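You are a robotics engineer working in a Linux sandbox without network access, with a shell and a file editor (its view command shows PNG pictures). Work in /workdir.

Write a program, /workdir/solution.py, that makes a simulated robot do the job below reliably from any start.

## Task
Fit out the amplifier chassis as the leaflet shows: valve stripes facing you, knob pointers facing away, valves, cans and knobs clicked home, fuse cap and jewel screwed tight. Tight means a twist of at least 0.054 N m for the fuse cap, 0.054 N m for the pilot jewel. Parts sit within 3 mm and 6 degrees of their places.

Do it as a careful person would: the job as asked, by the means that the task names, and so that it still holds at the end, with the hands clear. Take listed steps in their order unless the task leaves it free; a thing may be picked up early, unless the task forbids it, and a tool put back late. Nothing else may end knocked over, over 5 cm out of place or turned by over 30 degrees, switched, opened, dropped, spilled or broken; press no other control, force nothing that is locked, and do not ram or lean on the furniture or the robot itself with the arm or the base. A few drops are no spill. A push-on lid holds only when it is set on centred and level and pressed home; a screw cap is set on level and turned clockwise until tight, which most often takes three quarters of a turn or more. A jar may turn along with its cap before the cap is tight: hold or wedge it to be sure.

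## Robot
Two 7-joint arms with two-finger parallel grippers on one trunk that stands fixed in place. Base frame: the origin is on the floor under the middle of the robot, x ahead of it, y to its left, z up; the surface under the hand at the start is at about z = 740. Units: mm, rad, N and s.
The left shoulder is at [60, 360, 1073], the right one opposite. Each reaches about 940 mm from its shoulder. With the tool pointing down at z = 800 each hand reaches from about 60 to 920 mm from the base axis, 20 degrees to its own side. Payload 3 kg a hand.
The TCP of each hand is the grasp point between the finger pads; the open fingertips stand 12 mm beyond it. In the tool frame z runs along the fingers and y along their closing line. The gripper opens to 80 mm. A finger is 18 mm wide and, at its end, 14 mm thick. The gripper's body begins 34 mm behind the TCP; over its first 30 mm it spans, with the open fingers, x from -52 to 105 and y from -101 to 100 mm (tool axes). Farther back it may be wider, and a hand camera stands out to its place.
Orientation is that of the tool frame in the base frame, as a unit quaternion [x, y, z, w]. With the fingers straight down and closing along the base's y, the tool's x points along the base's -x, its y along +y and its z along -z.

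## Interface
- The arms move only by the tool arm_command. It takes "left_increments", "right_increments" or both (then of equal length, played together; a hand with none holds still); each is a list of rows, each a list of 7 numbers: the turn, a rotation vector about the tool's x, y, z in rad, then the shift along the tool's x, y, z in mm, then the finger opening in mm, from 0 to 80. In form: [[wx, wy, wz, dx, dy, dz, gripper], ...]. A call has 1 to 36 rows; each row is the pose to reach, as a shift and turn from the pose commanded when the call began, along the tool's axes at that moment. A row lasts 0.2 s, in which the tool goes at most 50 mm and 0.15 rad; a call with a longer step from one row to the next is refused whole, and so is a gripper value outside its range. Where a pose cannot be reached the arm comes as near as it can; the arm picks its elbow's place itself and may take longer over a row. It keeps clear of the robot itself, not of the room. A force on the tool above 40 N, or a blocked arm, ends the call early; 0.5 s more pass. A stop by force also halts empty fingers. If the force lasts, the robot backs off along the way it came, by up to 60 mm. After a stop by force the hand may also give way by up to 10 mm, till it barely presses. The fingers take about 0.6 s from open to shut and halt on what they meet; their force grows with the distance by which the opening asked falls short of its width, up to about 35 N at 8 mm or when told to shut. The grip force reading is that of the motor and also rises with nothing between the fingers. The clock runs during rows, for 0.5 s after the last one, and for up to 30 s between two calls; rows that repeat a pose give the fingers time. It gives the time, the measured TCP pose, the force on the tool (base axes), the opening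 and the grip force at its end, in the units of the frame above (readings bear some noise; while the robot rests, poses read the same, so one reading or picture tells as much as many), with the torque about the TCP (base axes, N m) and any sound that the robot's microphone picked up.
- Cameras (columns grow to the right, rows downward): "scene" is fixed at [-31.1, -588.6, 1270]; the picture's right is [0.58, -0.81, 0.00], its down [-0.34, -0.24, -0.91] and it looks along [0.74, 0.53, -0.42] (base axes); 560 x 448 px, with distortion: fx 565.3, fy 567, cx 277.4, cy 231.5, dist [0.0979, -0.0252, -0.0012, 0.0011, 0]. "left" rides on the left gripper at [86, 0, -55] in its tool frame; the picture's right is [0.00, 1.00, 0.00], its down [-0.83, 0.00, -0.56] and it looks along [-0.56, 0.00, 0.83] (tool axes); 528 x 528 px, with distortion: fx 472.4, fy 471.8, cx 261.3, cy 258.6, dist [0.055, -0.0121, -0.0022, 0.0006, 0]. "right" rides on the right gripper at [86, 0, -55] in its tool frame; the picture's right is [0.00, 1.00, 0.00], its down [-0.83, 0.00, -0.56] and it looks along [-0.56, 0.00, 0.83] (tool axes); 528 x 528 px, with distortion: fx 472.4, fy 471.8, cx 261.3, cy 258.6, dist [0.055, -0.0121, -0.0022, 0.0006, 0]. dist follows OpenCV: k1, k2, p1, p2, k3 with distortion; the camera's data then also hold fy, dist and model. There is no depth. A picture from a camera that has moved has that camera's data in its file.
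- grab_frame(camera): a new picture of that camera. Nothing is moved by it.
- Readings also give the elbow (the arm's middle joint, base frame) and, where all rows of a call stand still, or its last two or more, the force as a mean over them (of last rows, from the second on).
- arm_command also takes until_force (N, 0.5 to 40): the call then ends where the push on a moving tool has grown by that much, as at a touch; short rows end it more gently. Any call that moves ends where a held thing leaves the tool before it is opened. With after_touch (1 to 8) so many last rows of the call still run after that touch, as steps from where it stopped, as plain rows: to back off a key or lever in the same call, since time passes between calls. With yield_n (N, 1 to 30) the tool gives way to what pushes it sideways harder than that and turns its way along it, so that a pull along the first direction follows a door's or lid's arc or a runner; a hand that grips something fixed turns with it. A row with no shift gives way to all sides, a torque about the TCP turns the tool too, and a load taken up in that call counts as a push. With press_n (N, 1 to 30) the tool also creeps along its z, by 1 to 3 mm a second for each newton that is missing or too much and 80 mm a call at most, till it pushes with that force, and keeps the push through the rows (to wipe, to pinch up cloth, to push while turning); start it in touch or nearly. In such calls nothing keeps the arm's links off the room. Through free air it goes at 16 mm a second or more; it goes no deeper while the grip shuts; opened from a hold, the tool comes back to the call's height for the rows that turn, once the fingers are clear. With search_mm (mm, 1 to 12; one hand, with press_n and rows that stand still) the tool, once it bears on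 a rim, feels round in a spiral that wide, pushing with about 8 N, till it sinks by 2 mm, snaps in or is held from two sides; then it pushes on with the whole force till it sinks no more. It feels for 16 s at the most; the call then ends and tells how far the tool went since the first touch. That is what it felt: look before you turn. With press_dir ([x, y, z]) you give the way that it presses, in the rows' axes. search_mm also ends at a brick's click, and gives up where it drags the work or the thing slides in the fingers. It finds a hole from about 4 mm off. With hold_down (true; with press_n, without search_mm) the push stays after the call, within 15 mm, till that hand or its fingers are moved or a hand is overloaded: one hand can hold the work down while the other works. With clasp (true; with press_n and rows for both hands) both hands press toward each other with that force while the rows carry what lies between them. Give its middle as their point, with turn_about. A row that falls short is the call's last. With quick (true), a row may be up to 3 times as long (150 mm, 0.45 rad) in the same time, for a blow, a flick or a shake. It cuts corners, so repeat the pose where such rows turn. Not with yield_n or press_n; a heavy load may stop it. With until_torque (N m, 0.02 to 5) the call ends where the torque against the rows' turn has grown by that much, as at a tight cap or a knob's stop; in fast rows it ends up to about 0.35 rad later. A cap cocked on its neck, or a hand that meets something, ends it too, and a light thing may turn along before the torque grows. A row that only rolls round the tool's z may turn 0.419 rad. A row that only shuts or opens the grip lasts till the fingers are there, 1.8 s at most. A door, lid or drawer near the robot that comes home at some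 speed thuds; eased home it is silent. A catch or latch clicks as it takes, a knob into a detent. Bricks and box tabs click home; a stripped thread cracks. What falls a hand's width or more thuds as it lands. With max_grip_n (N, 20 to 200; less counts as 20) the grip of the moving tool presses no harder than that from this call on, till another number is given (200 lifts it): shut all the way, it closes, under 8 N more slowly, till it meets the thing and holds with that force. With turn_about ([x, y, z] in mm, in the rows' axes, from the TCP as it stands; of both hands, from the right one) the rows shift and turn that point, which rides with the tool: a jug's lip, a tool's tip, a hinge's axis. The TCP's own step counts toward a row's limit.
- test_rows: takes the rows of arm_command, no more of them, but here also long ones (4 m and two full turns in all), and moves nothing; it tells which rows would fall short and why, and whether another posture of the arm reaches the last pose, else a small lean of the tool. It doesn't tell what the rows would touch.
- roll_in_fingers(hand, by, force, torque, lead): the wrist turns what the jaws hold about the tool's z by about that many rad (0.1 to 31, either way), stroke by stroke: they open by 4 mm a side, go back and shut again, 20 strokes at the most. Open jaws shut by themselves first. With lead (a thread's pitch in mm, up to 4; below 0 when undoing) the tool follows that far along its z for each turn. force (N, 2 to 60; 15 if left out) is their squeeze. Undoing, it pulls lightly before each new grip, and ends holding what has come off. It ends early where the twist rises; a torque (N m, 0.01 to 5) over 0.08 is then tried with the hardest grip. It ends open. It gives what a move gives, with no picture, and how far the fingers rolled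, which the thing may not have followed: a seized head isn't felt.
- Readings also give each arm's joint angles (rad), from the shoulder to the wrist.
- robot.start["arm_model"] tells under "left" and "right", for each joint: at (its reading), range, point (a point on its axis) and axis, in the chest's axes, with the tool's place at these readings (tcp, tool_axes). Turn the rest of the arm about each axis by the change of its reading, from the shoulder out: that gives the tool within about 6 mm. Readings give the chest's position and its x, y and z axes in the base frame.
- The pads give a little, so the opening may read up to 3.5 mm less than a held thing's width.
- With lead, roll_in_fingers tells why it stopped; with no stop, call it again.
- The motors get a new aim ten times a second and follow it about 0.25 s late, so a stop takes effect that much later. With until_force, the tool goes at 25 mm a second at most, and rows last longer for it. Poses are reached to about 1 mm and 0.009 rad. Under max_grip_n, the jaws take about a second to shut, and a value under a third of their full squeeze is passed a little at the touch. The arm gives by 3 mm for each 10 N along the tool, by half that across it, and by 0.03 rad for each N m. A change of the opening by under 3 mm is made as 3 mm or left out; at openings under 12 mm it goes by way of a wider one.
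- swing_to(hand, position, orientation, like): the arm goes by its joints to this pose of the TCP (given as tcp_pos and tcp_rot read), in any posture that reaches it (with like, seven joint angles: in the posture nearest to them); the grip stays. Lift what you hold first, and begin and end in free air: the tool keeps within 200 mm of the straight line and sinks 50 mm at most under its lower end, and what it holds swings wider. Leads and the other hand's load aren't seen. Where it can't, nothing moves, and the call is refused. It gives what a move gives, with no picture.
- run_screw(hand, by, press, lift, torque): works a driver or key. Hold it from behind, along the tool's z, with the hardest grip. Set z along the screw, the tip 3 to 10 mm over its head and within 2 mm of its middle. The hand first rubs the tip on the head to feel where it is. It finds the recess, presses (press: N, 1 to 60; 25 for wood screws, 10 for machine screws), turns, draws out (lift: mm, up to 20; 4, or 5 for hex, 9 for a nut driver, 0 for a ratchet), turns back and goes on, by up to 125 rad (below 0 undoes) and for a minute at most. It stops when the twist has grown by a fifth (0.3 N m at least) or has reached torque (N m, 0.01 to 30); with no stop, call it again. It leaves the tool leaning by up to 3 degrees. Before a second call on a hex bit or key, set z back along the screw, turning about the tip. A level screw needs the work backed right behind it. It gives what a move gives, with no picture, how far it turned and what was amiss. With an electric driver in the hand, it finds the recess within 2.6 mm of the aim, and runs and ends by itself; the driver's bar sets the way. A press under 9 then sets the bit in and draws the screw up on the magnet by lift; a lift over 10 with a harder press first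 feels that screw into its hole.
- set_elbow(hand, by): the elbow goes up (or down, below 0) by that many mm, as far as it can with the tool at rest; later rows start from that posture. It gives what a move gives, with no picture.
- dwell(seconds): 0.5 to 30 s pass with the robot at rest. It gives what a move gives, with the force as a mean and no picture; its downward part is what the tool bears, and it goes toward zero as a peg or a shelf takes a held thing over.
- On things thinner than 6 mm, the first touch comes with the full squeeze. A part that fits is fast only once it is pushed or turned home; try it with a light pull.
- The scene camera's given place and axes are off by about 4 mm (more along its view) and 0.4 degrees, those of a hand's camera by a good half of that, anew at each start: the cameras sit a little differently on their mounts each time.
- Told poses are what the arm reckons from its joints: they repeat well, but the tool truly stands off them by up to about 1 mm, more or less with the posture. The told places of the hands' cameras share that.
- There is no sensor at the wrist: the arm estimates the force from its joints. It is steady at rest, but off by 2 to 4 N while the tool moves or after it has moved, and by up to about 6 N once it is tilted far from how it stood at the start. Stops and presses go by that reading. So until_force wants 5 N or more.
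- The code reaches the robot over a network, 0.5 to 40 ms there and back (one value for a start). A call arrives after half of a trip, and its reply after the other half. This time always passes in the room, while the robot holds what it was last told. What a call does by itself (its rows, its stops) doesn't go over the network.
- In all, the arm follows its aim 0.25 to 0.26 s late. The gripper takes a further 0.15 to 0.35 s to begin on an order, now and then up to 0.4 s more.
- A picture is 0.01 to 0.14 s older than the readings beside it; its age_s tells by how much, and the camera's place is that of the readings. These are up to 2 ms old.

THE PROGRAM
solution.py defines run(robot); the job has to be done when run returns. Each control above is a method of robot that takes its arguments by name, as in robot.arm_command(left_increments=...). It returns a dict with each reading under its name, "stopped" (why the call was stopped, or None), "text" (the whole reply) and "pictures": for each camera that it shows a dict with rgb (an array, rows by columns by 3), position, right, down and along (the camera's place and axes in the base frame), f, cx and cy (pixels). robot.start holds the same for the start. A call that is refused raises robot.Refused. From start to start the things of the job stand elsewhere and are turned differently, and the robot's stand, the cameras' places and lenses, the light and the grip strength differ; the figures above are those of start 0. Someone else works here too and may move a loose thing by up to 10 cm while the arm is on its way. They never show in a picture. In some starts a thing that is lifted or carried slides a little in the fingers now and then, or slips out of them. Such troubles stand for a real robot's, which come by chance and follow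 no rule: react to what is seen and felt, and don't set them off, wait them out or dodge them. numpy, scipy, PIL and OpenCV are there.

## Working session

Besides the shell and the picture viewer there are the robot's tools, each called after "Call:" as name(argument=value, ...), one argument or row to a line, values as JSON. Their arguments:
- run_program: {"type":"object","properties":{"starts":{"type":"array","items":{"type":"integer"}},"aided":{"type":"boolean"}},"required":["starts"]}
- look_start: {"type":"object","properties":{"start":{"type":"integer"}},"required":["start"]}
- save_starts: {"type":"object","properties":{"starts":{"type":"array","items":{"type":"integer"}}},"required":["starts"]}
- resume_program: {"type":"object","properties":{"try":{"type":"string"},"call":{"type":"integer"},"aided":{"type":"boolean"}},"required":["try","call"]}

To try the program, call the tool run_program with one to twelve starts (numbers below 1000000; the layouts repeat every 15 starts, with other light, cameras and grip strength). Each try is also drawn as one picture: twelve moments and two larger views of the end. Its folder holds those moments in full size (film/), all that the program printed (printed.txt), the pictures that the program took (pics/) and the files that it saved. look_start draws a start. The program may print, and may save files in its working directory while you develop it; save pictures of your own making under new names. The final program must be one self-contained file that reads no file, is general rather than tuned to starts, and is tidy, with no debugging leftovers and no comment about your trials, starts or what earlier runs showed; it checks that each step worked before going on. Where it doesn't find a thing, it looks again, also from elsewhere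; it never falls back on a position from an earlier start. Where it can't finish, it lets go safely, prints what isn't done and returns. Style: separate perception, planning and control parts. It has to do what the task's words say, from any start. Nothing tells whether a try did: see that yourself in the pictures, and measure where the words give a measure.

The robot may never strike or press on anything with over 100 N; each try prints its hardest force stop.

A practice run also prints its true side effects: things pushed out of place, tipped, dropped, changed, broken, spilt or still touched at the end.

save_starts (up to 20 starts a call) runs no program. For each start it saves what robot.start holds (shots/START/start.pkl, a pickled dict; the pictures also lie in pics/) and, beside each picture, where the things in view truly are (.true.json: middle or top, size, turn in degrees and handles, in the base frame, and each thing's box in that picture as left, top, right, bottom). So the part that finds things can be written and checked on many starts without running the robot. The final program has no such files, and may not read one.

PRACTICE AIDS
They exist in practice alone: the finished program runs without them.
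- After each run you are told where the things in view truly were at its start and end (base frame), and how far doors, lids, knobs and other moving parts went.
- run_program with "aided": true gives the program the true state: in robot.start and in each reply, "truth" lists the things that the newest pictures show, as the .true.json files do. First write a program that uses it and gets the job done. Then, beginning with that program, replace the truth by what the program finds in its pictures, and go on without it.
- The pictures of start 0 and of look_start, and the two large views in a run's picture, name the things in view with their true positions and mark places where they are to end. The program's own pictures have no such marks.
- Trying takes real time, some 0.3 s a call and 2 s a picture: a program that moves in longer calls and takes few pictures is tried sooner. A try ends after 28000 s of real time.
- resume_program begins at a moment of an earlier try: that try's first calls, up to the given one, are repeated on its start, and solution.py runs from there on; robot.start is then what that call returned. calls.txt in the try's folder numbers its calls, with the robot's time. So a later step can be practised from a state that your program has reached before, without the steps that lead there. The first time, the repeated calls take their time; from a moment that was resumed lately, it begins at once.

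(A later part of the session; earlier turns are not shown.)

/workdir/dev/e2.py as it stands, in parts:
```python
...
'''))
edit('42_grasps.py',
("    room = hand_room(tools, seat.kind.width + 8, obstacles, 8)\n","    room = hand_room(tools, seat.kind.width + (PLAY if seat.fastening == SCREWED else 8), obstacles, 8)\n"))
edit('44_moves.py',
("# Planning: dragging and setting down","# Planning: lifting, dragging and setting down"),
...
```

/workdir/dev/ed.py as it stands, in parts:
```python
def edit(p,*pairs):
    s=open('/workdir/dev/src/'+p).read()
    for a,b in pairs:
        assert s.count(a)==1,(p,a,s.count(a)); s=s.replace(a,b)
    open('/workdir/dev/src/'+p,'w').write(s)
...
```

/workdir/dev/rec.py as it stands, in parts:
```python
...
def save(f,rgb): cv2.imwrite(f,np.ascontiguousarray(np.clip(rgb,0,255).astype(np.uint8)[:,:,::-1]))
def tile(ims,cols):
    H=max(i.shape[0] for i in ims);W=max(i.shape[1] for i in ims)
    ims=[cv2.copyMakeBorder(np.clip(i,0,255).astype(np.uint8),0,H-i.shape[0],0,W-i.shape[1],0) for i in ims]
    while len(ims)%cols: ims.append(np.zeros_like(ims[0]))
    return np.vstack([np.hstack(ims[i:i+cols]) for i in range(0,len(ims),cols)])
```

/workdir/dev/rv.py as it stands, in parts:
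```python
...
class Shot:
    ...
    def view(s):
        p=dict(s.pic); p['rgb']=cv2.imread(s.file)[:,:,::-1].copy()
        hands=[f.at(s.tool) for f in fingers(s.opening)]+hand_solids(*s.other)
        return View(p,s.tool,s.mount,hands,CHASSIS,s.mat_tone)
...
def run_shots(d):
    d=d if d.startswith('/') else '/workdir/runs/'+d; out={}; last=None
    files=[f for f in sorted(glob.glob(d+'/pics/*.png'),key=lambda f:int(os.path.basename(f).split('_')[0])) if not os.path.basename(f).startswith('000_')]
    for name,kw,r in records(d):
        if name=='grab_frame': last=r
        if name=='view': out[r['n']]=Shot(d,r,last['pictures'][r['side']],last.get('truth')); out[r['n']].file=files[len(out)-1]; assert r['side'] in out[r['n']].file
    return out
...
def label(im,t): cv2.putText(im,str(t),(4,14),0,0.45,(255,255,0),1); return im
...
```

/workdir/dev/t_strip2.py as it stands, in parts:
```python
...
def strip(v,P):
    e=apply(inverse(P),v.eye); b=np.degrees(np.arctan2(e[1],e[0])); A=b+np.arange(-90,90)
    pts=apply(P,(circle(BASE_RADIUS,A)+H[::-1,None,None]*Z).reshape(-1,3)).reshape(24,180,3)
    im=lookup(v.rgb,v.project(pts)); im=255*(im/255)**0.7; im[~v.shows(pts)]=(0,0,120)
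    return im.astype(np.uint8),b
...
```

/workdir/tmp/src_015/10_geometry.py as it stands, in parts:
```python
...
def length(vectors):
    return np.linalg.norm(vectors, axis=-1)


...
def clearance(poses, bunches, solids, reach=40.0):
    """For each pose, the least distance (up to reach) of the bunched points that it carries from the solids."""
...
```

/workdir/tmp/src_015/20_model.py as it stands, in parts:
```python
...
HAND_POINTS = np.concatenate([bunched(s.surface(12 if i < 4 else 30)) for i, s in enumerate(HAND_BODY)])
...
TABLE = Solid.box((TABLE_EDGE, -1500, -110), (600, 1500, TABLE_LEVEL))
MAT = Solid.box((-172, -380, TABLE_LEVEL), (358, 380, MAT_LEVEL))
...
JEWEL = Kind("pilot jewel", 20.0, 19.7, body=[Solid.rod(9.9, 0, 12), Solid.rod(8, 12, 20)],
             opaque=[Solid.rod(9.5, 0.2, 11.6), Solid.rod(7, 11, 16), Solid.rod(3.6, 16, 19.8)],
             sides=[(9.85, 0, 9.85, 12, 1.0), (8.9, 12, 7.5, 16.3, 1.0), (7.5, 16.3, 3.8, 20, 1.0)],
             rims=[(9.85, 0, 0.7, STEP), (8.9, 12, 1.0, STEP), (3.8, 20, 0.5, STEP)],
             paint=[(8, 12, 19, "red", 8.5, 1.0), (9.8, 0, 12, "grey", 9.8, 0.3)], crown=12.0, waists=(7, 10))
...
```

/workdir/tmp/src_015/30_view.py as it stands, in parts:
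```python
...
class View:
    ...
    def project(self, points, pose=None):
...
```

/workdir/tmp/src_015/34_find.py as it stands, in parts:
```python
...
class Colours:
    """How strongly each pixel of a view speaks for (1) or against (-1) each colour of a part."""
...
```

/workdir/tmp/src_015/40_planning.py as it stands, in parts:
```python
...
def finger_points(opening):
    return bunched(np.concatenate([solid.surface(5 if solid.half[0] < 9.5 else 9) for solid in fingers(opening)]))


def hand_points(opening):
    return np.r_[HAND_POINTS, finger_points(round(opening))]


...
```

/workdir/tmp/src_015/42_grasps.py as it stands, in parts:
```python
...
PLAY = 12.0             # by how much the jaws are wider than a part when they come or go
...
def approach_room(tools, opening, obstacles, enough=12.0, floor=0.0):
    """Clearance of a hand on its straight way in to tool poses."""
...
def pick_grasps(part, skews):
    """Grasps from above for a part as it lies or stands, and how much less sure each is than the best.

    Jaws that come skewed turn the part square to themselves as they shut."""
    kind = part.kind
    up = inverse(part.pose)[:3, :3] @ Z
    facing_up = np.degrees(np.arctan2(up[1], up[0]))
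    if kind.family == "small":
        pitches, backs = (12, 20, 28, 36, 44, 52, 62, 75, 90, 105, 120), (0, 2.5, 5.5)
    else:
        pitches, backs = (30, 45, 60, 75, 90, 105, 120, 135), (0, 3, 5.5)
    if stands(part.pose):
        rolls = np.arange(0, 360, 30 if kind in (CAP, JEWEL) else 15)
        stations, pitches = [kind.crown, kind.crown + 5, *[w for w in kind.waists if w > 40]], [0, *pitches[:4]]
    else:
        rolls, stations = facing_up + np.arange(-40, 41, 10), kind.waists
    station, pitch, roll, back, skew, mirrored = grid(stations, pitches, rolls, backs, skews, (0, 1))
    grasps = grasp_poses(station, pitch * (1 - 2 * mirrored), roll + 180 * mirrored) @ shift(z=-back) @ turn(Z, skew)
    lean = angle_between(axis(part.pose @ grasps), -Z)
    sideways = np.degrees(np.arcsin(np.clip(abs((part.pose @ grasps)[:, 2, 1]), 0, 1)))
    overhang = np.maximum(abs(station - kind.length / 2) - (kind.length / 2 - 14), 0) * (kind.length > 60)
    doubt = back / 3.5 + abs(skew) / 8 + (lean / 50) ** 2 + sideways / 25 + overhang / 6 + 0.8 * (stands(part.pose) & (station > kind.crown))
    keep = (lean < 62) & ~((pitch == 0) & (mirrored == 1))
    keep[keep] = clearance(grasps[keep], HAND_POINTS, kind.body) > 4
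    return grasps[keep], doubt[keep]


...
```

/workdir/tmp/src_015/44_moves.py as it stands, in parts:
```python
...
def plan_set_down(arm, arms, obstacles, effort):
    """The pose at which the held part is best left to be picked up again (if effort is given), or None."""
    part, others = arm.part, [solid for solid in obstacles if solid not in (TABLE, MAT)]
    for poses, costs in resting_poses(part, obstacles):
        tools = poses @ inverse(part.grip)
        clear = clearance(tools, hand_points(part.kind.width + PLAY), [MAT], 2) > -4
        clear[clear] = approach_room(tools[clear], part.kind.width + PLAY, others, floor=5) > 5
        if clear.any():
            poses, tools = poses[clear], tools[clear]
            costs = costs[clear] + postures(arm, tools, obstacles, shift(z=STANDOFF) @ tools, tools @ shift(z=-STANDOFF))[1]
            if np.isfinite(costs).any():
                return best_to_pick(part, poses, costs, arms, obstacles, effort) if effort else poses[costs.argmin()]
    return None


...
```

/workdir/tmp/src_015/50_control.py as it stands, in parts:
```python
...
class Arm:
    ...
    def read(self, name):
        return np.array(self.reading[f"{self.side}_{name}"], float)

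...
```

```bash
cd /workdir
cd dev; cat exp5.py; cat lg.sh sl.sh calls.py rv.py state.py; ls ../runs
```

```text
# ---- data on dropped and upended small parts
def _hold(job,kind,effort=None,choose=None):
    seat=[s for s in SEATS if s.kind is kind][0]; routes=Routes(job.bench.arms,seat,job.scene.around(seat))
    if effort: routes.effort=effort
    hidden=[]
    for _ in range(4):
        try:
            if choose:
                part=choose(); arm=min(job.bench.arms,key=lambda a:length(a.chain.points[0]-part.middle))
                part=job.bench.inspect(arm,part); TRUTH(job.bench,part)
                if getattr(choose,'flip',0) and not stands(part.pose): part.pose=upended(kind,part.pose)
                pick=job.plan_pick(part,routes); print('PICK',pick and GRIP(inverse(pick.grasp)))
                if not pick: return None
                job.hands.pick_up(pick)
            else: job.fetch(routes)
        except Trouble as t: print('trouble',t)
        if job.holder: return job.holder
def _pitch(g): return angle_between(-axis(g),Z)
def _close(bench,p,tag):
    arm=bench.arms[0]; bench.park(bench.arms[1]); print('CLOSE',tag,p)
    for az in (0,90,180): bench.look(arm,p+6*Z,150,35,az+130)
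def _run(robot):
    global upright_attitudes
    bench=Bench(robot); bench.explore(); job=Job(bench); SHOW(bench); rng=np.random.default_rng(int(abs(robot.start['right_tcp_pos'][0])*10)); spots=[]
    real=upright_attitudes
    for kind,upend in ((KNOB,1),(CAP,rng.random()<0.6),(JEWEL,0)):
      try:
        parts=[p for p in job.scene.loose if p.kind is kind]
        if not parts: continue
        part=min(parts,key=lambda p:stands(p.pose)*1000+abs(p.middle[0]))
        if stands(part.pose):
            arm=_hold(job,kind,lambda a,g,p,gr:abs(_pitch(gr)-36)/5,lambda:part)
            if not arm: continue
            upright_attitudes=lambda *a:[]
            part=arm.part
            try: job.hands.set_down(arm,lambda *a:0)
            finally: upright_attitudes=real
        if upend:
            c=lambda:part; c.flip=1
            arm=_hold(job,kind,None,c)
            if not arm: continue
            part=arm.part
            pose=plan_set_down(arm,bench.arms,job.scene.obstacles(),None); goal=pose@inverse(part.grip)
            bench.travel(arm,shift(z=35)@goal); arm.feel(shift(z=-3)@goal,6,3); job.scene.loose.append(job.hands.let_go(arm)); arm.move(arm.pose@shift(z=-STANDOFF),12)
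        spots.append((part.middle,kind.name))
      except Trouble as t: print('trouble',t)
    arm=_hold(job,FUSE)
    if arm:
        p=origin(arm.pose); arm.move(shift(*rng.normal(0,12,2),0)@arm.pose@turn(Y,rng.normal(0,5)),15); job.hands.let_go(arm); arm.stay(5)
        bench.look(arm,p*[1,1,0]+Z*MAT_LEVEL,300,10)
        T=[t for t in _Rec.truth if t['name']=='mains fuse']; print('fuse',T)
        if T: spots.append((apply(arm.base,np.array(T[0]['centre'],float)),'fuse'))
    print('SURVEY'); bench.survey_views(bench.arms[0],0); print('SURVEY'); bench.survey_views(bench.arms[0],15)
    for p,tag in spots: _close(bench,p,tag)
    job.finish()
# log lines of a run between two call numbers: bash lg.sh 012_start103 100 120 [all]
awk -v lo=$2 -v hi=$3 '{n=substr($1,2)+0} n>=lo && n<=hi' /workdir/runs/$1/log.txt | { if [ -z "$4" ]; then grep -v "   mine"; else cat; fi; } | uniq -f2 | sed 's/np.float64//g' | cut -c1-170 | head -${5:-60}
# short log of a run: bash sl.sh 012_start103
grep -v "grip \|track\|descent\|take \|pressing\|guest s\|visits\|touch\|pressed 0\|stroke\|heard: snap'\]$\|   mine" /workdir/runs/$1/log.txt | cut -c1-190 | sed 's/np.float64//g'
from rec import *
import sys
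from scipy.spatial.transform import Rotation
R=[r for r in records('/workdir/runs/'+sys.argv[1]) if 'refused' not in r[2]]
for a in sys.argv[2:]:
  lo,hi=map(int,a.split('-'))
  for n in range(lo,hi+1):
    name,kw,r=R[n]
    if name!='arm_command': print(n,name); continue
    side='left' if 'left_increments' in kw else 'right'; rows=kw[side+'_increments']
    print(n,'%.1f'%r['clock'],side[0],len(rows),np.round(rows[-1],2).tolist(),{k:v for k,v in kw.items() if 'incr' not in k and k!='press_dir'},'->',r[side+'_tcp_pos'],'F',r[side+'_force'],'T',r[side+'_wrist_torque'],'op',r[side+'_opening'],(r['stopped'] or '')[:25],[l for l in r['text'].split('\n') if l.startswith(('heard','the '))] or '')
  print()
from ds import *
import json,functools
class Shot:
    def __init__(s,d,meta,pic,truth): s.__dict__.update(meta); s.dir=d; s.pic=pic; s.truth=truth or []
    def view(s):
        p=dict(s.pic); p['rgb']=cv2.imread(s.file)[:,:,::-1].copy()
        hands=[f.at(s.tool) for f in fingers(s.opening)]+hand_solids(*s.other)
        return View(p,s.tool,s.mount,hands,CHASSIS,s.mat_tone)
    def true(s,name,near):
        T=[t for t in s.truth if t['name']==name]
        if not T: return None
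        t=dict(min(T,key=lambda t:length(apply(s.base,np.array(t['centre'],float))-near))); t['c']=apply(s.base,np.array(t['centre'],float))
        C=[c for c in s.truth if c['name']=='amplifier chassis']
        if C: t['cc']=apply(turn(Z,heading(s.base)),np.array(t['centre'])-C[0]['centre'])+[-2,0,6]
        return t
@functools.cache
def run_shots(d):
    d=d if d.startswith('/') else '/workdir/runs/'+d; out={}; last=None
    files=[f for f in sorted(glob.glob(d+'/pics/*.png'),key=lambda f:int(os.path.basename(f).split('_')[0])) if not os.path.basename(f).startswith('000_')]
    for name,kw,r in records(d):
        if name=='grab_frame': last=r
        if name=='view': out[r['n']]=Shot(d,r,last['pictures'][r['side']],last.get('truth')); out[r['n']].file=files[len(out)-1]; assert r['side'] in out[r['n']].file
    return out
def draw(v,kind,pose,size=528,col=(0,255,0),mark=True):
    im=(255*(np.clip(v.rgb,0,255)/255)**0.75).astype(np.uint8).copy()
    if pose is not None:
        P=apply(pose,contour(kind,apply(inverse(pose),v.eye))[0])
        for u in v.project(P)[v.shows(P)]: cv2.circle(im,(int(u[0]+.5),int(u[1]+.5)),1,col,-1)
        if mark:
            u=v.project(apply(pose,np.array([17,0,12.]) if kind.family=='valve' else np.array([13,0,18.]))); cv2.circle(im,(int(u[0]),int(u[1])),4,(255,0,255),1)
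    return cv2.resize(im,(size,size),interpolation=cv2.INTER_AREA)
def label(im,t): cv2.putText(im,str(t),(4,14),0,0.45,(255,255,0),1); return im
if __name__=='__main__':
    import sys
    size=int(sys.argv[1]); cols=int(sys.argv[2]); ims=[]
    for a in sys.argv[3:]:
        if 'start' in a: S=run_shots(a); continue
        s=S[int(a)]; v=s.view(); k=p=None
        if s.held: k=KN[s.held[0][1]]; p=s.held[0][3]@s.held[0][2]
        ims.append(label(draw(v,k,p,size),f'{a} {s.side}'))
    save('/workdir/tmp/m.png',tile(ims,cols))
from rv import *
import types
def state(run,n):
    """arms and scene as at the last view at or before call n"""
    R=records('/workdir/runs/'+run); r=types.SimpleNamespace(start=R[0][2]); b=Bench(r); S=run_shots(run); k=0; last=None
    for name,kw,d in R[1:]:
        if 'refused' in d: continue
        k+=1
        if name=='arm_command':
            last=d
            for a in b.arms:
                if a.side+'_increments' in kw: a.jaws=kw[a.side+'_increments'][-1][6]
        if k==n: break
    s=S[max(m for m in S if m<=n)]
    for a in b.arms:
        own=S[max(m for m in S if m<=max(n,60) and S[m].side==a.side)]
        a.reading=last; a.reckon_from(inverse(own.base)); a.mount=own.mount; a.mat_tone=own.mat_tone
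        for side,name,grip,pose in s.held:
            if side==a.side: a.part=Part(KN[name],a.pose@grip,grip,True)
    b.scene=Scene(); b.scene.loose=[Part(KN[k],p) for k,p in s.loose]; b.scene.fitted={SEATS[i]:Part(SEATS[i].kind,SEATS[i].pose) for i in s.fitted}
    return b
def oname(s):
    if isinstance(s,Footprint): return 'clut%d'%(s.top-TABLE_LEVEL)
    for n,l in (('table',[TABLE]),('mat',[MAT]),('leaf',[LEAFLET]),('chas',CHASSIS),('ring',STANDS),('fit',FITTINGS),('beyond',Scene.BEYOND)):
        if any(s is x for x in l): return n
    return 'solid%s'%origin(s.pose).round().tolist()
002_start0
003_start0
003_start1
004_start0
004_start15
005_start0
005_start15
005_start30
005_start45
005_start60
005_start75
006_start12
006_start27
006_start42
006_start57
006_start72
006_start87
007_start0
007_start12
007_start30
007_start57
007_start60
007_start87
008_start0
008_start1
008_start10
008_start11
008_start2
008_start3
008_start4
008_start5
008_start6
008_start7
008_start8
008_start9
009_start0
009_start8
010_start11
010_start3
010_start6
010_start7
010_start9
011_start0
011_start5
011_start9
012_start100
012_start101
012_start102
012_start103
012_start104
012_start105
012_start106
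012_start107
012_start108
012_start109
012_start110
012_start111
013_start103
013_start104
013_start106
013_start107
013_start108
013_start109
014_start112
014_start113
014_start114
014_start115
014_start116
014_start117
014_start118
014_start119
014_start120
014_start121
015_start0
015_start1
015_start11
015_start12
015_start13
015_start3
015_start5
015_start6
015_start7
015_start8
```

```bash
cd /workdir/dev; bash lg.sh 015_start0 60 104 all; echo; bash lg.sh 015_start5 70 90 all; echo; bash lg.sh 015_start13 65 90 all
```

```text
[61 128] grip right 1 agree 0.57 moved [ 0.  -0.  -0.2] 0.0 deg s13 p0 r15
[61 128]    mine pointer [   3.2 -344.6   26.1] ax [0.01, 0.0, 1.0] mk -91 | err [-0.1 -0.6  0.2] true yaw 179.0 tilt 0 my tilt 0
[70 150] elbow right rise 22 off [-0.5, 0.06, 0.48, 0.02, -0.47, -0.06, 0.32] moved [0.37, 0.28]
[71 150]    mine fuse [  -4.  -221.1  -40.4] ax [0.01, -0.01, 1.0] mk ?-30 | err [-0.1 -0.2  0.7] true yaw 97.0 tilt 0 my tilt 1
[71 150] PICK s28 p-36 r120
[73 154] elbow right rise 8 off [-0.5, 0.06, 0.48, 0.02, -0.48, -0.05, 0.32] moved [0.0, 0.0]
[76 164] track agree 0.73 colour 0.68 moved [-0.   0.2  0. ]
[79 167] descent short 0.7
[80 168] take right fuse cap opening 19.8
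[82 170] grip right 1 agree 0.54 moved [ 0.3 -0.1 -0.1] 0.5 deg s28 p-35 r120
[82 170]    mine fuse [  -3.7 -220.7   30. ] ax [0.01, -0.02, 1.0] mk ?-30 | err [0.1 0.2 0. ] true yaw 97.0 tilt 0 my tilt 1
[84 177] grip right 1 agree 0.56 moved [-0.5  0.   0.4] 0.2 deg s29 p-36 r120
[84 177]    mine fuse [-139.6 -218.9   -8.9] ax [-0.5, -0.86, -0.01] mk ?150 | err [0.3 0.2 0.2] true yaw -23.0 tilt 91 my tilt 90
[85 178]    >> arm_command ['stopped in row 1 (right hand): the force on the tool passed its limit at 40 N (the readings are from after the stop); the commanded pose is n
[92 192]    mine pilot [  67.4 -395.8  -55. ] ax [0.0, 0.0, 1.0] mk ?-0
[92 192] PICK s22 p0 r-30
[95 198] track agree 0.63 colour 0.31 moved [-0.1 -0.2  0. ]
[99 203] descent short 0.8
[100 204] take right pilot jewel opening 0.0
[102 207] trouble the jaws did not shut on the pilot jewel

[73 154]    mine fuse [ -30.4 -361.9  -40.5] ax [-0.0, -0.0, 1.0] mk ?-0 | err [-0.3  0.9  1. ] true yaw 66.0 tilt 0 my tilt 0
[73 154] PICK s23 p-36 r-60
[76 163] track agree 0.74 colour 0.74 moved [ 0.5 -0.5 -0.2]
[80 167] descent short 0.6
[81 168] take right fuse cap opening 19.9
[83 170] grip right 1 agree 0.61 moved [ 0.3 -0.1 -0.7] 0.6 deg s22 p-36 r-60
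[83 170]    mine fuse [ -30.4 -362.7   29.8] ax [0.0, 0.01, 1.0] mk ?-0 | err [-0.3  0.1  0.4] true yaw 66.0 tilt 0 my tilt 0
[85 176] grip right 1 agree 0.53 moved [-1.   0.   0.4] 2.8 deg s23 p-33 r-60
[85 176]    mine fuse [  59.5 -339.1   -6.9] ax [0.87, -0.5, 0.05] mk ?58 | err [-0.5  0.1  0.7] true yaw 60.0 tilt 90 my tilt 87
[87 178]    >> arm_command ['stopped in row 1 (right hand): the force on the tool passed its limit at 44 N (the readings are from after the stop); the commanded pose is n

[72 153]    mine fuse [  76.6 -348.4  -40.5] ax [-0.0, -0.0, 1.0] mk ?0 | err [-0.  -0.8 -0.5] true yaw -13.0 tilt 0 my tilt 0
[72 153] PICK s23 p-36 r30
[76 168] track agree 0.67 colour 0.73 moved [0.  0.2 0. ]
[78 171] descent short 0.4
[79 172] take right fuse cap opening 19.5
[81 174] grip right 1 agree 0.54 moved [ 0.4 -0.   0. ] 0.6 deg s23 p-35 r30
[81 174]    mine fuse [  76.1 -348.3   29.3] ax [-0.01, -0.01, 1.0] mk ?-0 | err [ 0.4 -0.7 -0.7] true yaw -13.0 tilt 1 my tilt 1
[81 174] detour right
[82 180] trouble the right arm has no way to go
[86 190]    mine pilot [-132.4 -155.3  -43. ] ax [-0.0, 0.0, 1.0] mk ?-0
[86 190] PICK s17 p-36 r0
[87 197]    >> arm_command ['heard: thud', 'stopped in row 20 (right hand): the held thing left the tool; the commanded pose is now the measured one']
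[88 198] trouble the fuse cap left the right hand
[89 200] elbow right rise 19 off [-0.36, -0.04, 0.33, 0.01, 0.22, -0.03, -0.2] moved [0.2, 0.0]
```

```bash
cd /workdir/dev; export OMP_NUM_THREADS=1; python3 calls.py 015_start0 83-90; python3 calls.py 015_start5 84-92; rm -f ../tmp/m.png; python3 rv.py 400 2 015_start0 84 015_start5 85; cat ../runs/015_start0/calls.txt | sed -n 80,92p | cut -c1-250
```

```text
83 177.2 r 30 [-0.43, -0.54, -2.7, -42.59, -145.26, 37.56, 0.0] {} -> [500.7, -210.2, 798.1] F [0.1, 1.4, 0.9] T [0.05, 0.07, 0.03] op 19.8  
84 grab_frame
85 178.2 r 1 [-0.0, 0.01, -0.0, 11.98, -0.2, 7.12, 0.0] {} -> [500.0, -210.7, 788.0] F [0.9, 3.7, 3.0] T [-0.06, 0.26, -0.02] op 19.8 stopped in row 1 (right h 
86 178.8 r 9 [-0.01, -0.02, 0.01, 21.73, -0.33, 15.69, 0.0] {'until_force': 6} -> [499.6, -211.1, 788.1] F [-0.1, 2.9, 1.9] T [-0.09, -0.06, -0.13] op 19.8 stopped in row 1 (right h 
87 179.9 r 1 [0.0, 0.0, 0.0, 0.0, 0.0, 0.0, 32.3] {} -> [499.9, -211.5, 788.4] F [-1.7, 2.8, 4.4] T [-0.18, 0.25, -0.29] op 32.7  
88 181.4 r 5 [0.0, 0.0, 0.0, 0.0, -0.0, -50.0, 32.3] {} -> [479.3, -245.8, 816.8] F [-0.8, 2.4, 1.9] T [0.05, 0.16, -0.25] op 32.7  
89 185.9 r 17 [0.49, 0.85, 0.96, -9.86, -273.11, 6.88, 32.3] {} -> [721.6, -373.4, 823.8] F [0.0, 0.9, -1.2] T [0.09, 0.16, 0.01] op 32.7  
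90 grab_frame

84 175.6 r 22 [-0.08, -1.54, -0.59, 2.32, -96.33, 60.64, 0.0] {} -> [622.0, -219.5, 799.7] F [-0.3, 3.4, -1.6] T [0.06, 0.09, 0.19] op 19.9  
85 grab_frame
86 176.7 r 2 [0.0, -0.05, 0.0, 14.11, 0.7, 9.01, 0.0] {} -> [623.8, -219.1, 790.2] F [-6.8, 4.9, 19.2] T [-0.9, -1.2, 0.02] op 19.9  
87 177.6 r 1 [-0.0, -0.04, 0.0, 5.65, 1.87, 4.47, 0.0] {} -> [625.1, -219.3, 789.1] F [0.1, 2.0, -4.4] T [0.05, 0.27, 0.24] op 19.9 stopped in row 1 (right h 
88 178.3 r 10 [0.0, -0.06, -0.01, 22.61, 2.32, 18.41, 0.0] {'until_force': 6} -> [624.5, -219.2, 789.8] F [-2.5, 3.2, 2.1] T [-0.02, -0.18, 0.18] op 19.9 stopped in row 1 (right h 
89 179.4 r 1 [0.0, 0.0, 0.0, 0.0, 0.0, 0.0, 32.3] {} -> [624.5, -219.3, 789.7] F [-1.1, 2.5, -1.1] T [0.12, -0.03, 0.19] op 32.8  
90 180.9 r 5 [0.0, 0.0, 0.0, 0.0, 0.0, -50.0, 32.3] {} -> [659.2, -239.3, 818.4] F [-1.0, 3.4, -1.5] T [0.11, 0.04, 0.17] op 32.8  
91 187.5 r 28 [1.23, -0.67, 2.73, -67.91, -11.79, 76.84, 32.3] {} -> [576.9, -178.2, 829.0] F [0.3, 2.3, -0.1] T [-0.13, 0.12, -0.09] op 32.8  
92 grab_frame

80 168.5 s arm_command
81 170.2 s arm_command
82 170.2 s grab_frame
83 177.2 s arm_command
84 177.2 s grab_frame
85 178.2 s arm_command
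86 178.8 s arm_command
87 179.9 s arm_command
88 181.4 s arm_command
89 185.9 s arm_command
90 185.9 s grab_frame
91 191.8 s arm_command
92 191.8 s grab_frame
```

View /workdir/tmp/m.png

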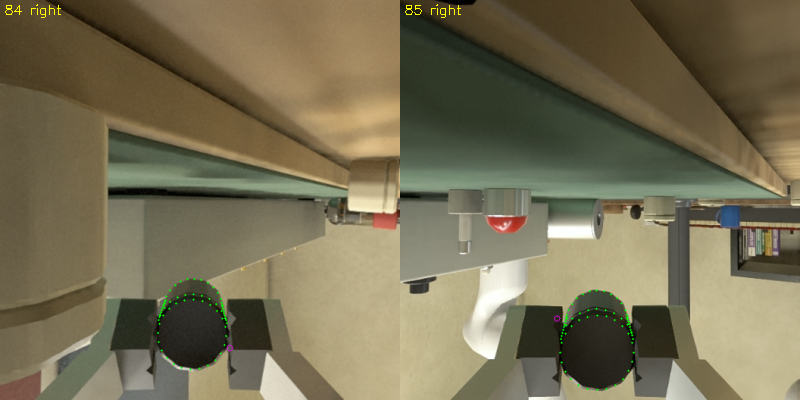

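```bash
cd /workdir/dev; export OMP_NUM_THREADS=1; cat > /tmp/e.py <<'E'
from ed import *
edit('44_moves.py',("""        clear = clearance(tools, hand_points(part.kind.width + PLAY), [MAT], 2) > -4
        clear[clear] = approach_room(tools[clear], part.kind.width + PLAY, others, floor=5) > 5
""","""        clear = clearance(tools, HAND_POINTS, [TABLE, MAT], 6) > 3
        clear[clear] = clearance(tools[clear], finger_points(round(part.kind.width + PLAY)), [MAT], 2) > -4
        clear[clear] = approach_room(tools[clear], part.kind.width + PLAY, others, floor=5) > 5
"""))
edit('42_grasps.py',("""    keep = (lean < 62) & ~((pitch == 0) & (mirrored == 1))
""","""    keep = (lean < 62) & ~((pitch == 0) & (mirrored == 1)) & ((kind is not JEWEL) | (station + back < 19))
"""))
E
PYTHONPATH=. python3 /tmp/e.py; python3 build.py lib; cat ds.py | head -40; for s in 0 1 3 5 6 7 8 11 12 13; do echo "== $s"; grep "SURVEY\|CLOSE\|\] fuse \[" ../runs/015_start$s/log.txt | cut -c1-200; done
```

```text
from lib import *; from rec import *
def dataset(st):
    d=pickle.load(open(f'/workdir/tmp/set{st}.pkl','rb')); C=np.eye(4); V=[]
    for t in d['truth']: t['c']=apply(inverse(d['left']['C']),np.array(t['centre']))
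    for side in ('right','left'):
        fix=C@inverse(d[side]['C'])
        for s in d[side]['shots']:
            T=fix@s['tool']
            v=View(s['pic'],T,d[side]['mount'],[f.at(T) for f in fingers(80)],CHASSIS); v.side=side; v.close=origin(T)[2]<150; v.file=s['file']
            V.append(v)
    return C,V,d['truth']
def ortho(v,C,x0,x1,y0,y1,z,step=1,img=None):
    xs=np.arange(x1,x0,-step);ys=np.arange(y1,y0,-step)
    P=apply(C,np.stack(grid(xs,ys,[z]),-1)).reshape(len(xs),len(ys),3)
    return lookup(v.rgb if img is None else img,v.project(P)),v.shows(P),P
def mosaic(V,C,z=-37,step=1,box=(-260,260,-480,560)):
    best=None
    for v in V:
        im,ok,P=ortho(v,C,*box,z,step); d=np.where(ok,length(P[...,:2]-v.eye[:2]),1e4)
        if best is None: best=np.full(d.shape,1e3); out=np.zeros_like(im)
        m=d<best; out[m]=im[m]; best[m]=d[m]
    return out
KN={k.name:k for k in KINDS}
def overlay(v,kind,pose,size=200,half=None,col=(0,255,0)):
    c=v.project(apply(pose,kind.middle)); h=(half or kind.length/2+12)*v.focal[0]/length(apply(pose,kind.middle)-v.eye); sc=size/2/h
    M=np.array([[sc,0,size/2-sc*c[0]],[0,sc,size/2-sc*c[1]]])
    im=cv2.warpAffine((255*(np.clip(np.float32(v.rgb),0,255)/255)**0.7).astype(np.uint8),M,(size,size),flags=cv2.INTER_CUBIC)
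    P=apply(pose,contour(kind,apply(inverse(pose),v.eye))[0]); ok=v.shows(P)
    for u,o in zip(v.project(P)@M[:,:2].T+M[:,2],ok):
        if o and 0<=u[0]<size-1 and 0<=u[1]<size-1: im[int(u[1]+.5),int(u[0]+.5)]=col
    u=v.project(apply(pose,Z*kind.length))@M[:,:2].T+M[:,2]; cv2.circle(im,(int(u[0]),int(u[1])),3,(255,0,255),1)
    return im
def bestview(V,p): return min(V,key=lambda v:length(v.eye[:2]-p[:2])+1e3*(~v.shows(p+circle(25,np.arange(0,360,90)))).sum())
COUNTS={POWER:4,RECTIFIER:1,PREAMP:2,CAN:2,KNOB:4,CAP:1,JEWEL:1,FUSE:1}
def colours_of(V):
    for side in ('left','right'):
        vs=[v for v in V if v.side==side]
        if vs:
            t=measure_mat_tone(vs)
            for v in vs: v.mat_tone=t
== 0
[136 285] fuse [{'name': 'mains fuse', 'centre': [658.0, -229.0, 768.0], 'size': [6.0, 6.0, 32.0], 'yaw': -90.0, 'tilt': 0, 'foot_top_z': [752.0, 784.0]}]
[136 285] SURVEY
[144 293] SURVEY
[152 301] CLOSE pointer knob [  20.5 -319.4  -44. ]
[158 309] CLOSE fuse cap [-140.7 -219.9  -19.3]
[165 320] CLOSE fuse [   8.2 -253.9  -37.1]
== 1
[218 432] fuse [{'name': 'mains fuse', 'centre': [533.0, -244.0, 755.0], 'size': [6.0, 6.0, 32.0], 'yaw': -149.0, 'tilt': 90, 'foot_top_z': [751.0, 759.0]}]
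[218 432] SURVEY
[226 440] SURVEY
[234 450] CLOSE pointer knob [ -79.6 -300.   -44.6]
[240 460] CLOSE fuse cap [   0.5 -319.6  -43.5]
[246 470] CLOSE pilot jewel [ 219.9 -280.2  -39.9]
[252 482] CLOSE fuse [  30.6 -221.9  -50.2]
== 3
[127 259] fuse [{'name': 'mains fuse', 'centre': [581.0, -120.0, 768.0], 'size': [6.0, 6.0, 32.0], 'yaw': -90.0, 'tilt': 0, 'foot_top_z': [752.0, 784.0]}]
[127 259] SURVEY
[136 271] SURVEY
[144 281] CLOSE pointer knob [ -59.8 -319.6  -44. ]
[150 289] CLOSE fuse [  30.4 -244.9  -37.6]
== 5
[153 304] fuse [{'name': 'mains fuse', 'centre': [598.0, -116.0, 768.0], 'size': [6.0, 6.0, 32.0], 'yaw': -90.0, 'tilt': 0, 'foot_top_z': [752.0, 784.0]}]
[153 304] SURVEY
[161 312] SURVEY
[169 319] CLOSE pointer knob [ -99.5 -299.8  -44.6]
[175 330] CLOSE fuse cap [  62.  -338.7  -16.6]
[181 342] CLOSE pilot jewel [  39.9 -318.5  -29.1]
[187 353] CLOSE fuse [  47.4 -242.1  -37.5]
== 6
[133 282] fuse [{'name': 'mains fuse', 'centre': [562.0, -201.0, 755.0], 'size': [6.0, 6.0, 32.0], 'yaw': -135.0, 'tilt': 90, 'foot_top_z': [751.0, 760.0]}]
[133 282] SURVEY
[141 290] SURVEY
[149 298] CLOSE pointer knob [  60.  -320.1  -44. ]
[155 309] CLOSE fuse cap [219.6 319.9 -42.9]
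[155 309] CLOSE pilot jewel [  90.1 -420.4  -55.1]
[161 319] CLOSE fuse [  11.8 -226.4  -50.3]
== 7
[132 264] fuse [{'name': 'mains fuse', 'centre': [611.0, -188.0, 755.0], 'size': [6.0, 6.0, 32.0], 'yaw': -45.0, 'tilt': 90, 'foot_top_z': [751.0, 760.0]}]
[132 264] SURVEY
[140 272] SURVEY
[148 282] CLOSE pointer knob [  99.7 -320.2  -44.1]
[155 295] CLOSE fuse cap [-139.9 -160.2  -39.5]
[162 308] CLOSE pilot jewel [-119.9 -320.3  -40. ]
[169 320] CLOSE fuse [  10.7 -263.2  -50.7]
== 8
[125 264] fuse [{'name': 'mains fuse', 'centre': [695.0, -177.0, 768.0], 'size': [6.0, 6.0, 32.0], 'yaw': -90.0, 'tilt': 0, 'foot_top_z': [752.0, 784.0]}]
[125 264] SURVEY
[133 271] SURVEY
[141 279] CLOSE fuse cap [-140.2  280.   -39.3]
[148 292] CLOSE pilot jewel [-120.9 -281.4  -39.7]
[156 308] CLOSE fuse [  44.5 -252.   -38.5]
== 11
[160 310] fuse [{'name': 'mains fuse', 'centre': [658.0, -170.0, 768.0], 'size': [6.0, 6.0, 32.0], 'yaw': -90.0, 'tilt': 0, 'foot_top_z': [752.0, 784.0]}]
[160 310] SURVEY
[168 318] SURVEY
[176 330] CLOSE pointer knob [-120.  -260.1  -44.7]
[182 339] CLOSE fuse cap [ 180.2 -299.8  -43.2]
[189 358] CLOSE pilot jewel [ 219.9 -339.4  -39.3]
[198 379] CLOSE fuse [   8.6 -244.8  -35.4]
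== 12
[153 319] fuse [{'name': 'mains fuse', 'centre': [728.0, -255.0, 768.0], 'size': [6.0, 6.0, 32.0], 'yaw': -90.0, 'tilt': 0, 'foot_top_z': [752.0, 784.0]}]
[153 319] SURVEY
[161 327] SURVEY
[169 334] CLOSE pointer knob [-119.7 -259.7  -44.1]
[175 345] CLOSE fuse cap [  -0.1 -299.9  -41.4]
[181 356] CLOSE pilot jewel [  40.5 -340.6  -39. ]
[187 368] CLOSE fuse [  27.  -230.5  -36.8]
== 13
[142 307] fuse [{'name': 'mains fuse', 'centre': [540.0, -277.0, 764.0], 'size': [6.0, 6.0, 32.0], 'yaw': -151.0, 'tilt': 128, 'foot_top_z': [752.0, 776.0]}]
[142 307] SURVEY
[150 316] SURVEY
[158 325] CLOSE pointer knob [ 220.2 -297.4  -39.3]
[164 338] CLOSE fuse [  38.7 -251.6  -40. ]
```

```bash
cd /workdir/dev; export OMP_NUM_THREADS=1; cat > t_fuse0.py <<'E'
from rv import *
import re
def fuse_case(st):
    run='015_start%d'%st; L=open(f'/workdir/runs/{run}/log.txt').read().split('\n'); S=run_shots(run)
    sv=[int(l[1:].split()[0]) for l in L if 'SURVEY' in l]; cl=[(int(l[1:].split()[0]),l) for l in L if 'CLOSE' in l]
    p=np.array([float(x) for x in cl[-1][1].split('[')[-1].strip(']').split()])
    return S,[S[n] for n in S if sv[0]<n<=sv[1]],[S[n] for n in S if sv[1]<n<=cl[0][0]],[S[n] for n in S if n>cl[-1][0]],p
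def crop(v,p,half,size,img=None):
    c=v.project(p); h=half*v.focal[0]/length(p-v.eye); sc=size/2/h
    M=np.array([[sc,0,size/2-sc*c[0]],[0,sc,size/2-sc*c[1]]])
    return cv2.warpAffine((255*(np.clip(np.float32(v.rgb),0,255)/255)**0.7).astype(np.uint8) if img is None else img,M,(size,size),flags=cv2.INTER_CUBIC)
if __name__=='__main__':
  ims=[]
  for st in (0,1,5,6,7,12,13):
    S,a,b,c,p=fuse_case(st)
    for s in [a[1],a[2],a[3],c[0]]:
        v=s.view(); C=Colours(v)
        ims.append(label(crop(v,p,40,150),st))
        e=np.stack([C.evidence['grey']*127+128,C.mat*255,C.wood*255],2).clip(0,255).astype(np.uint8)
        ims.append(crop(v,p,40,150,e))
  save('/workdir/tmp/m.png',tile(ims,8))
E
rm -f ../tmp/m.png; python3 t_fuse0.py
```

```text
(no output)
```

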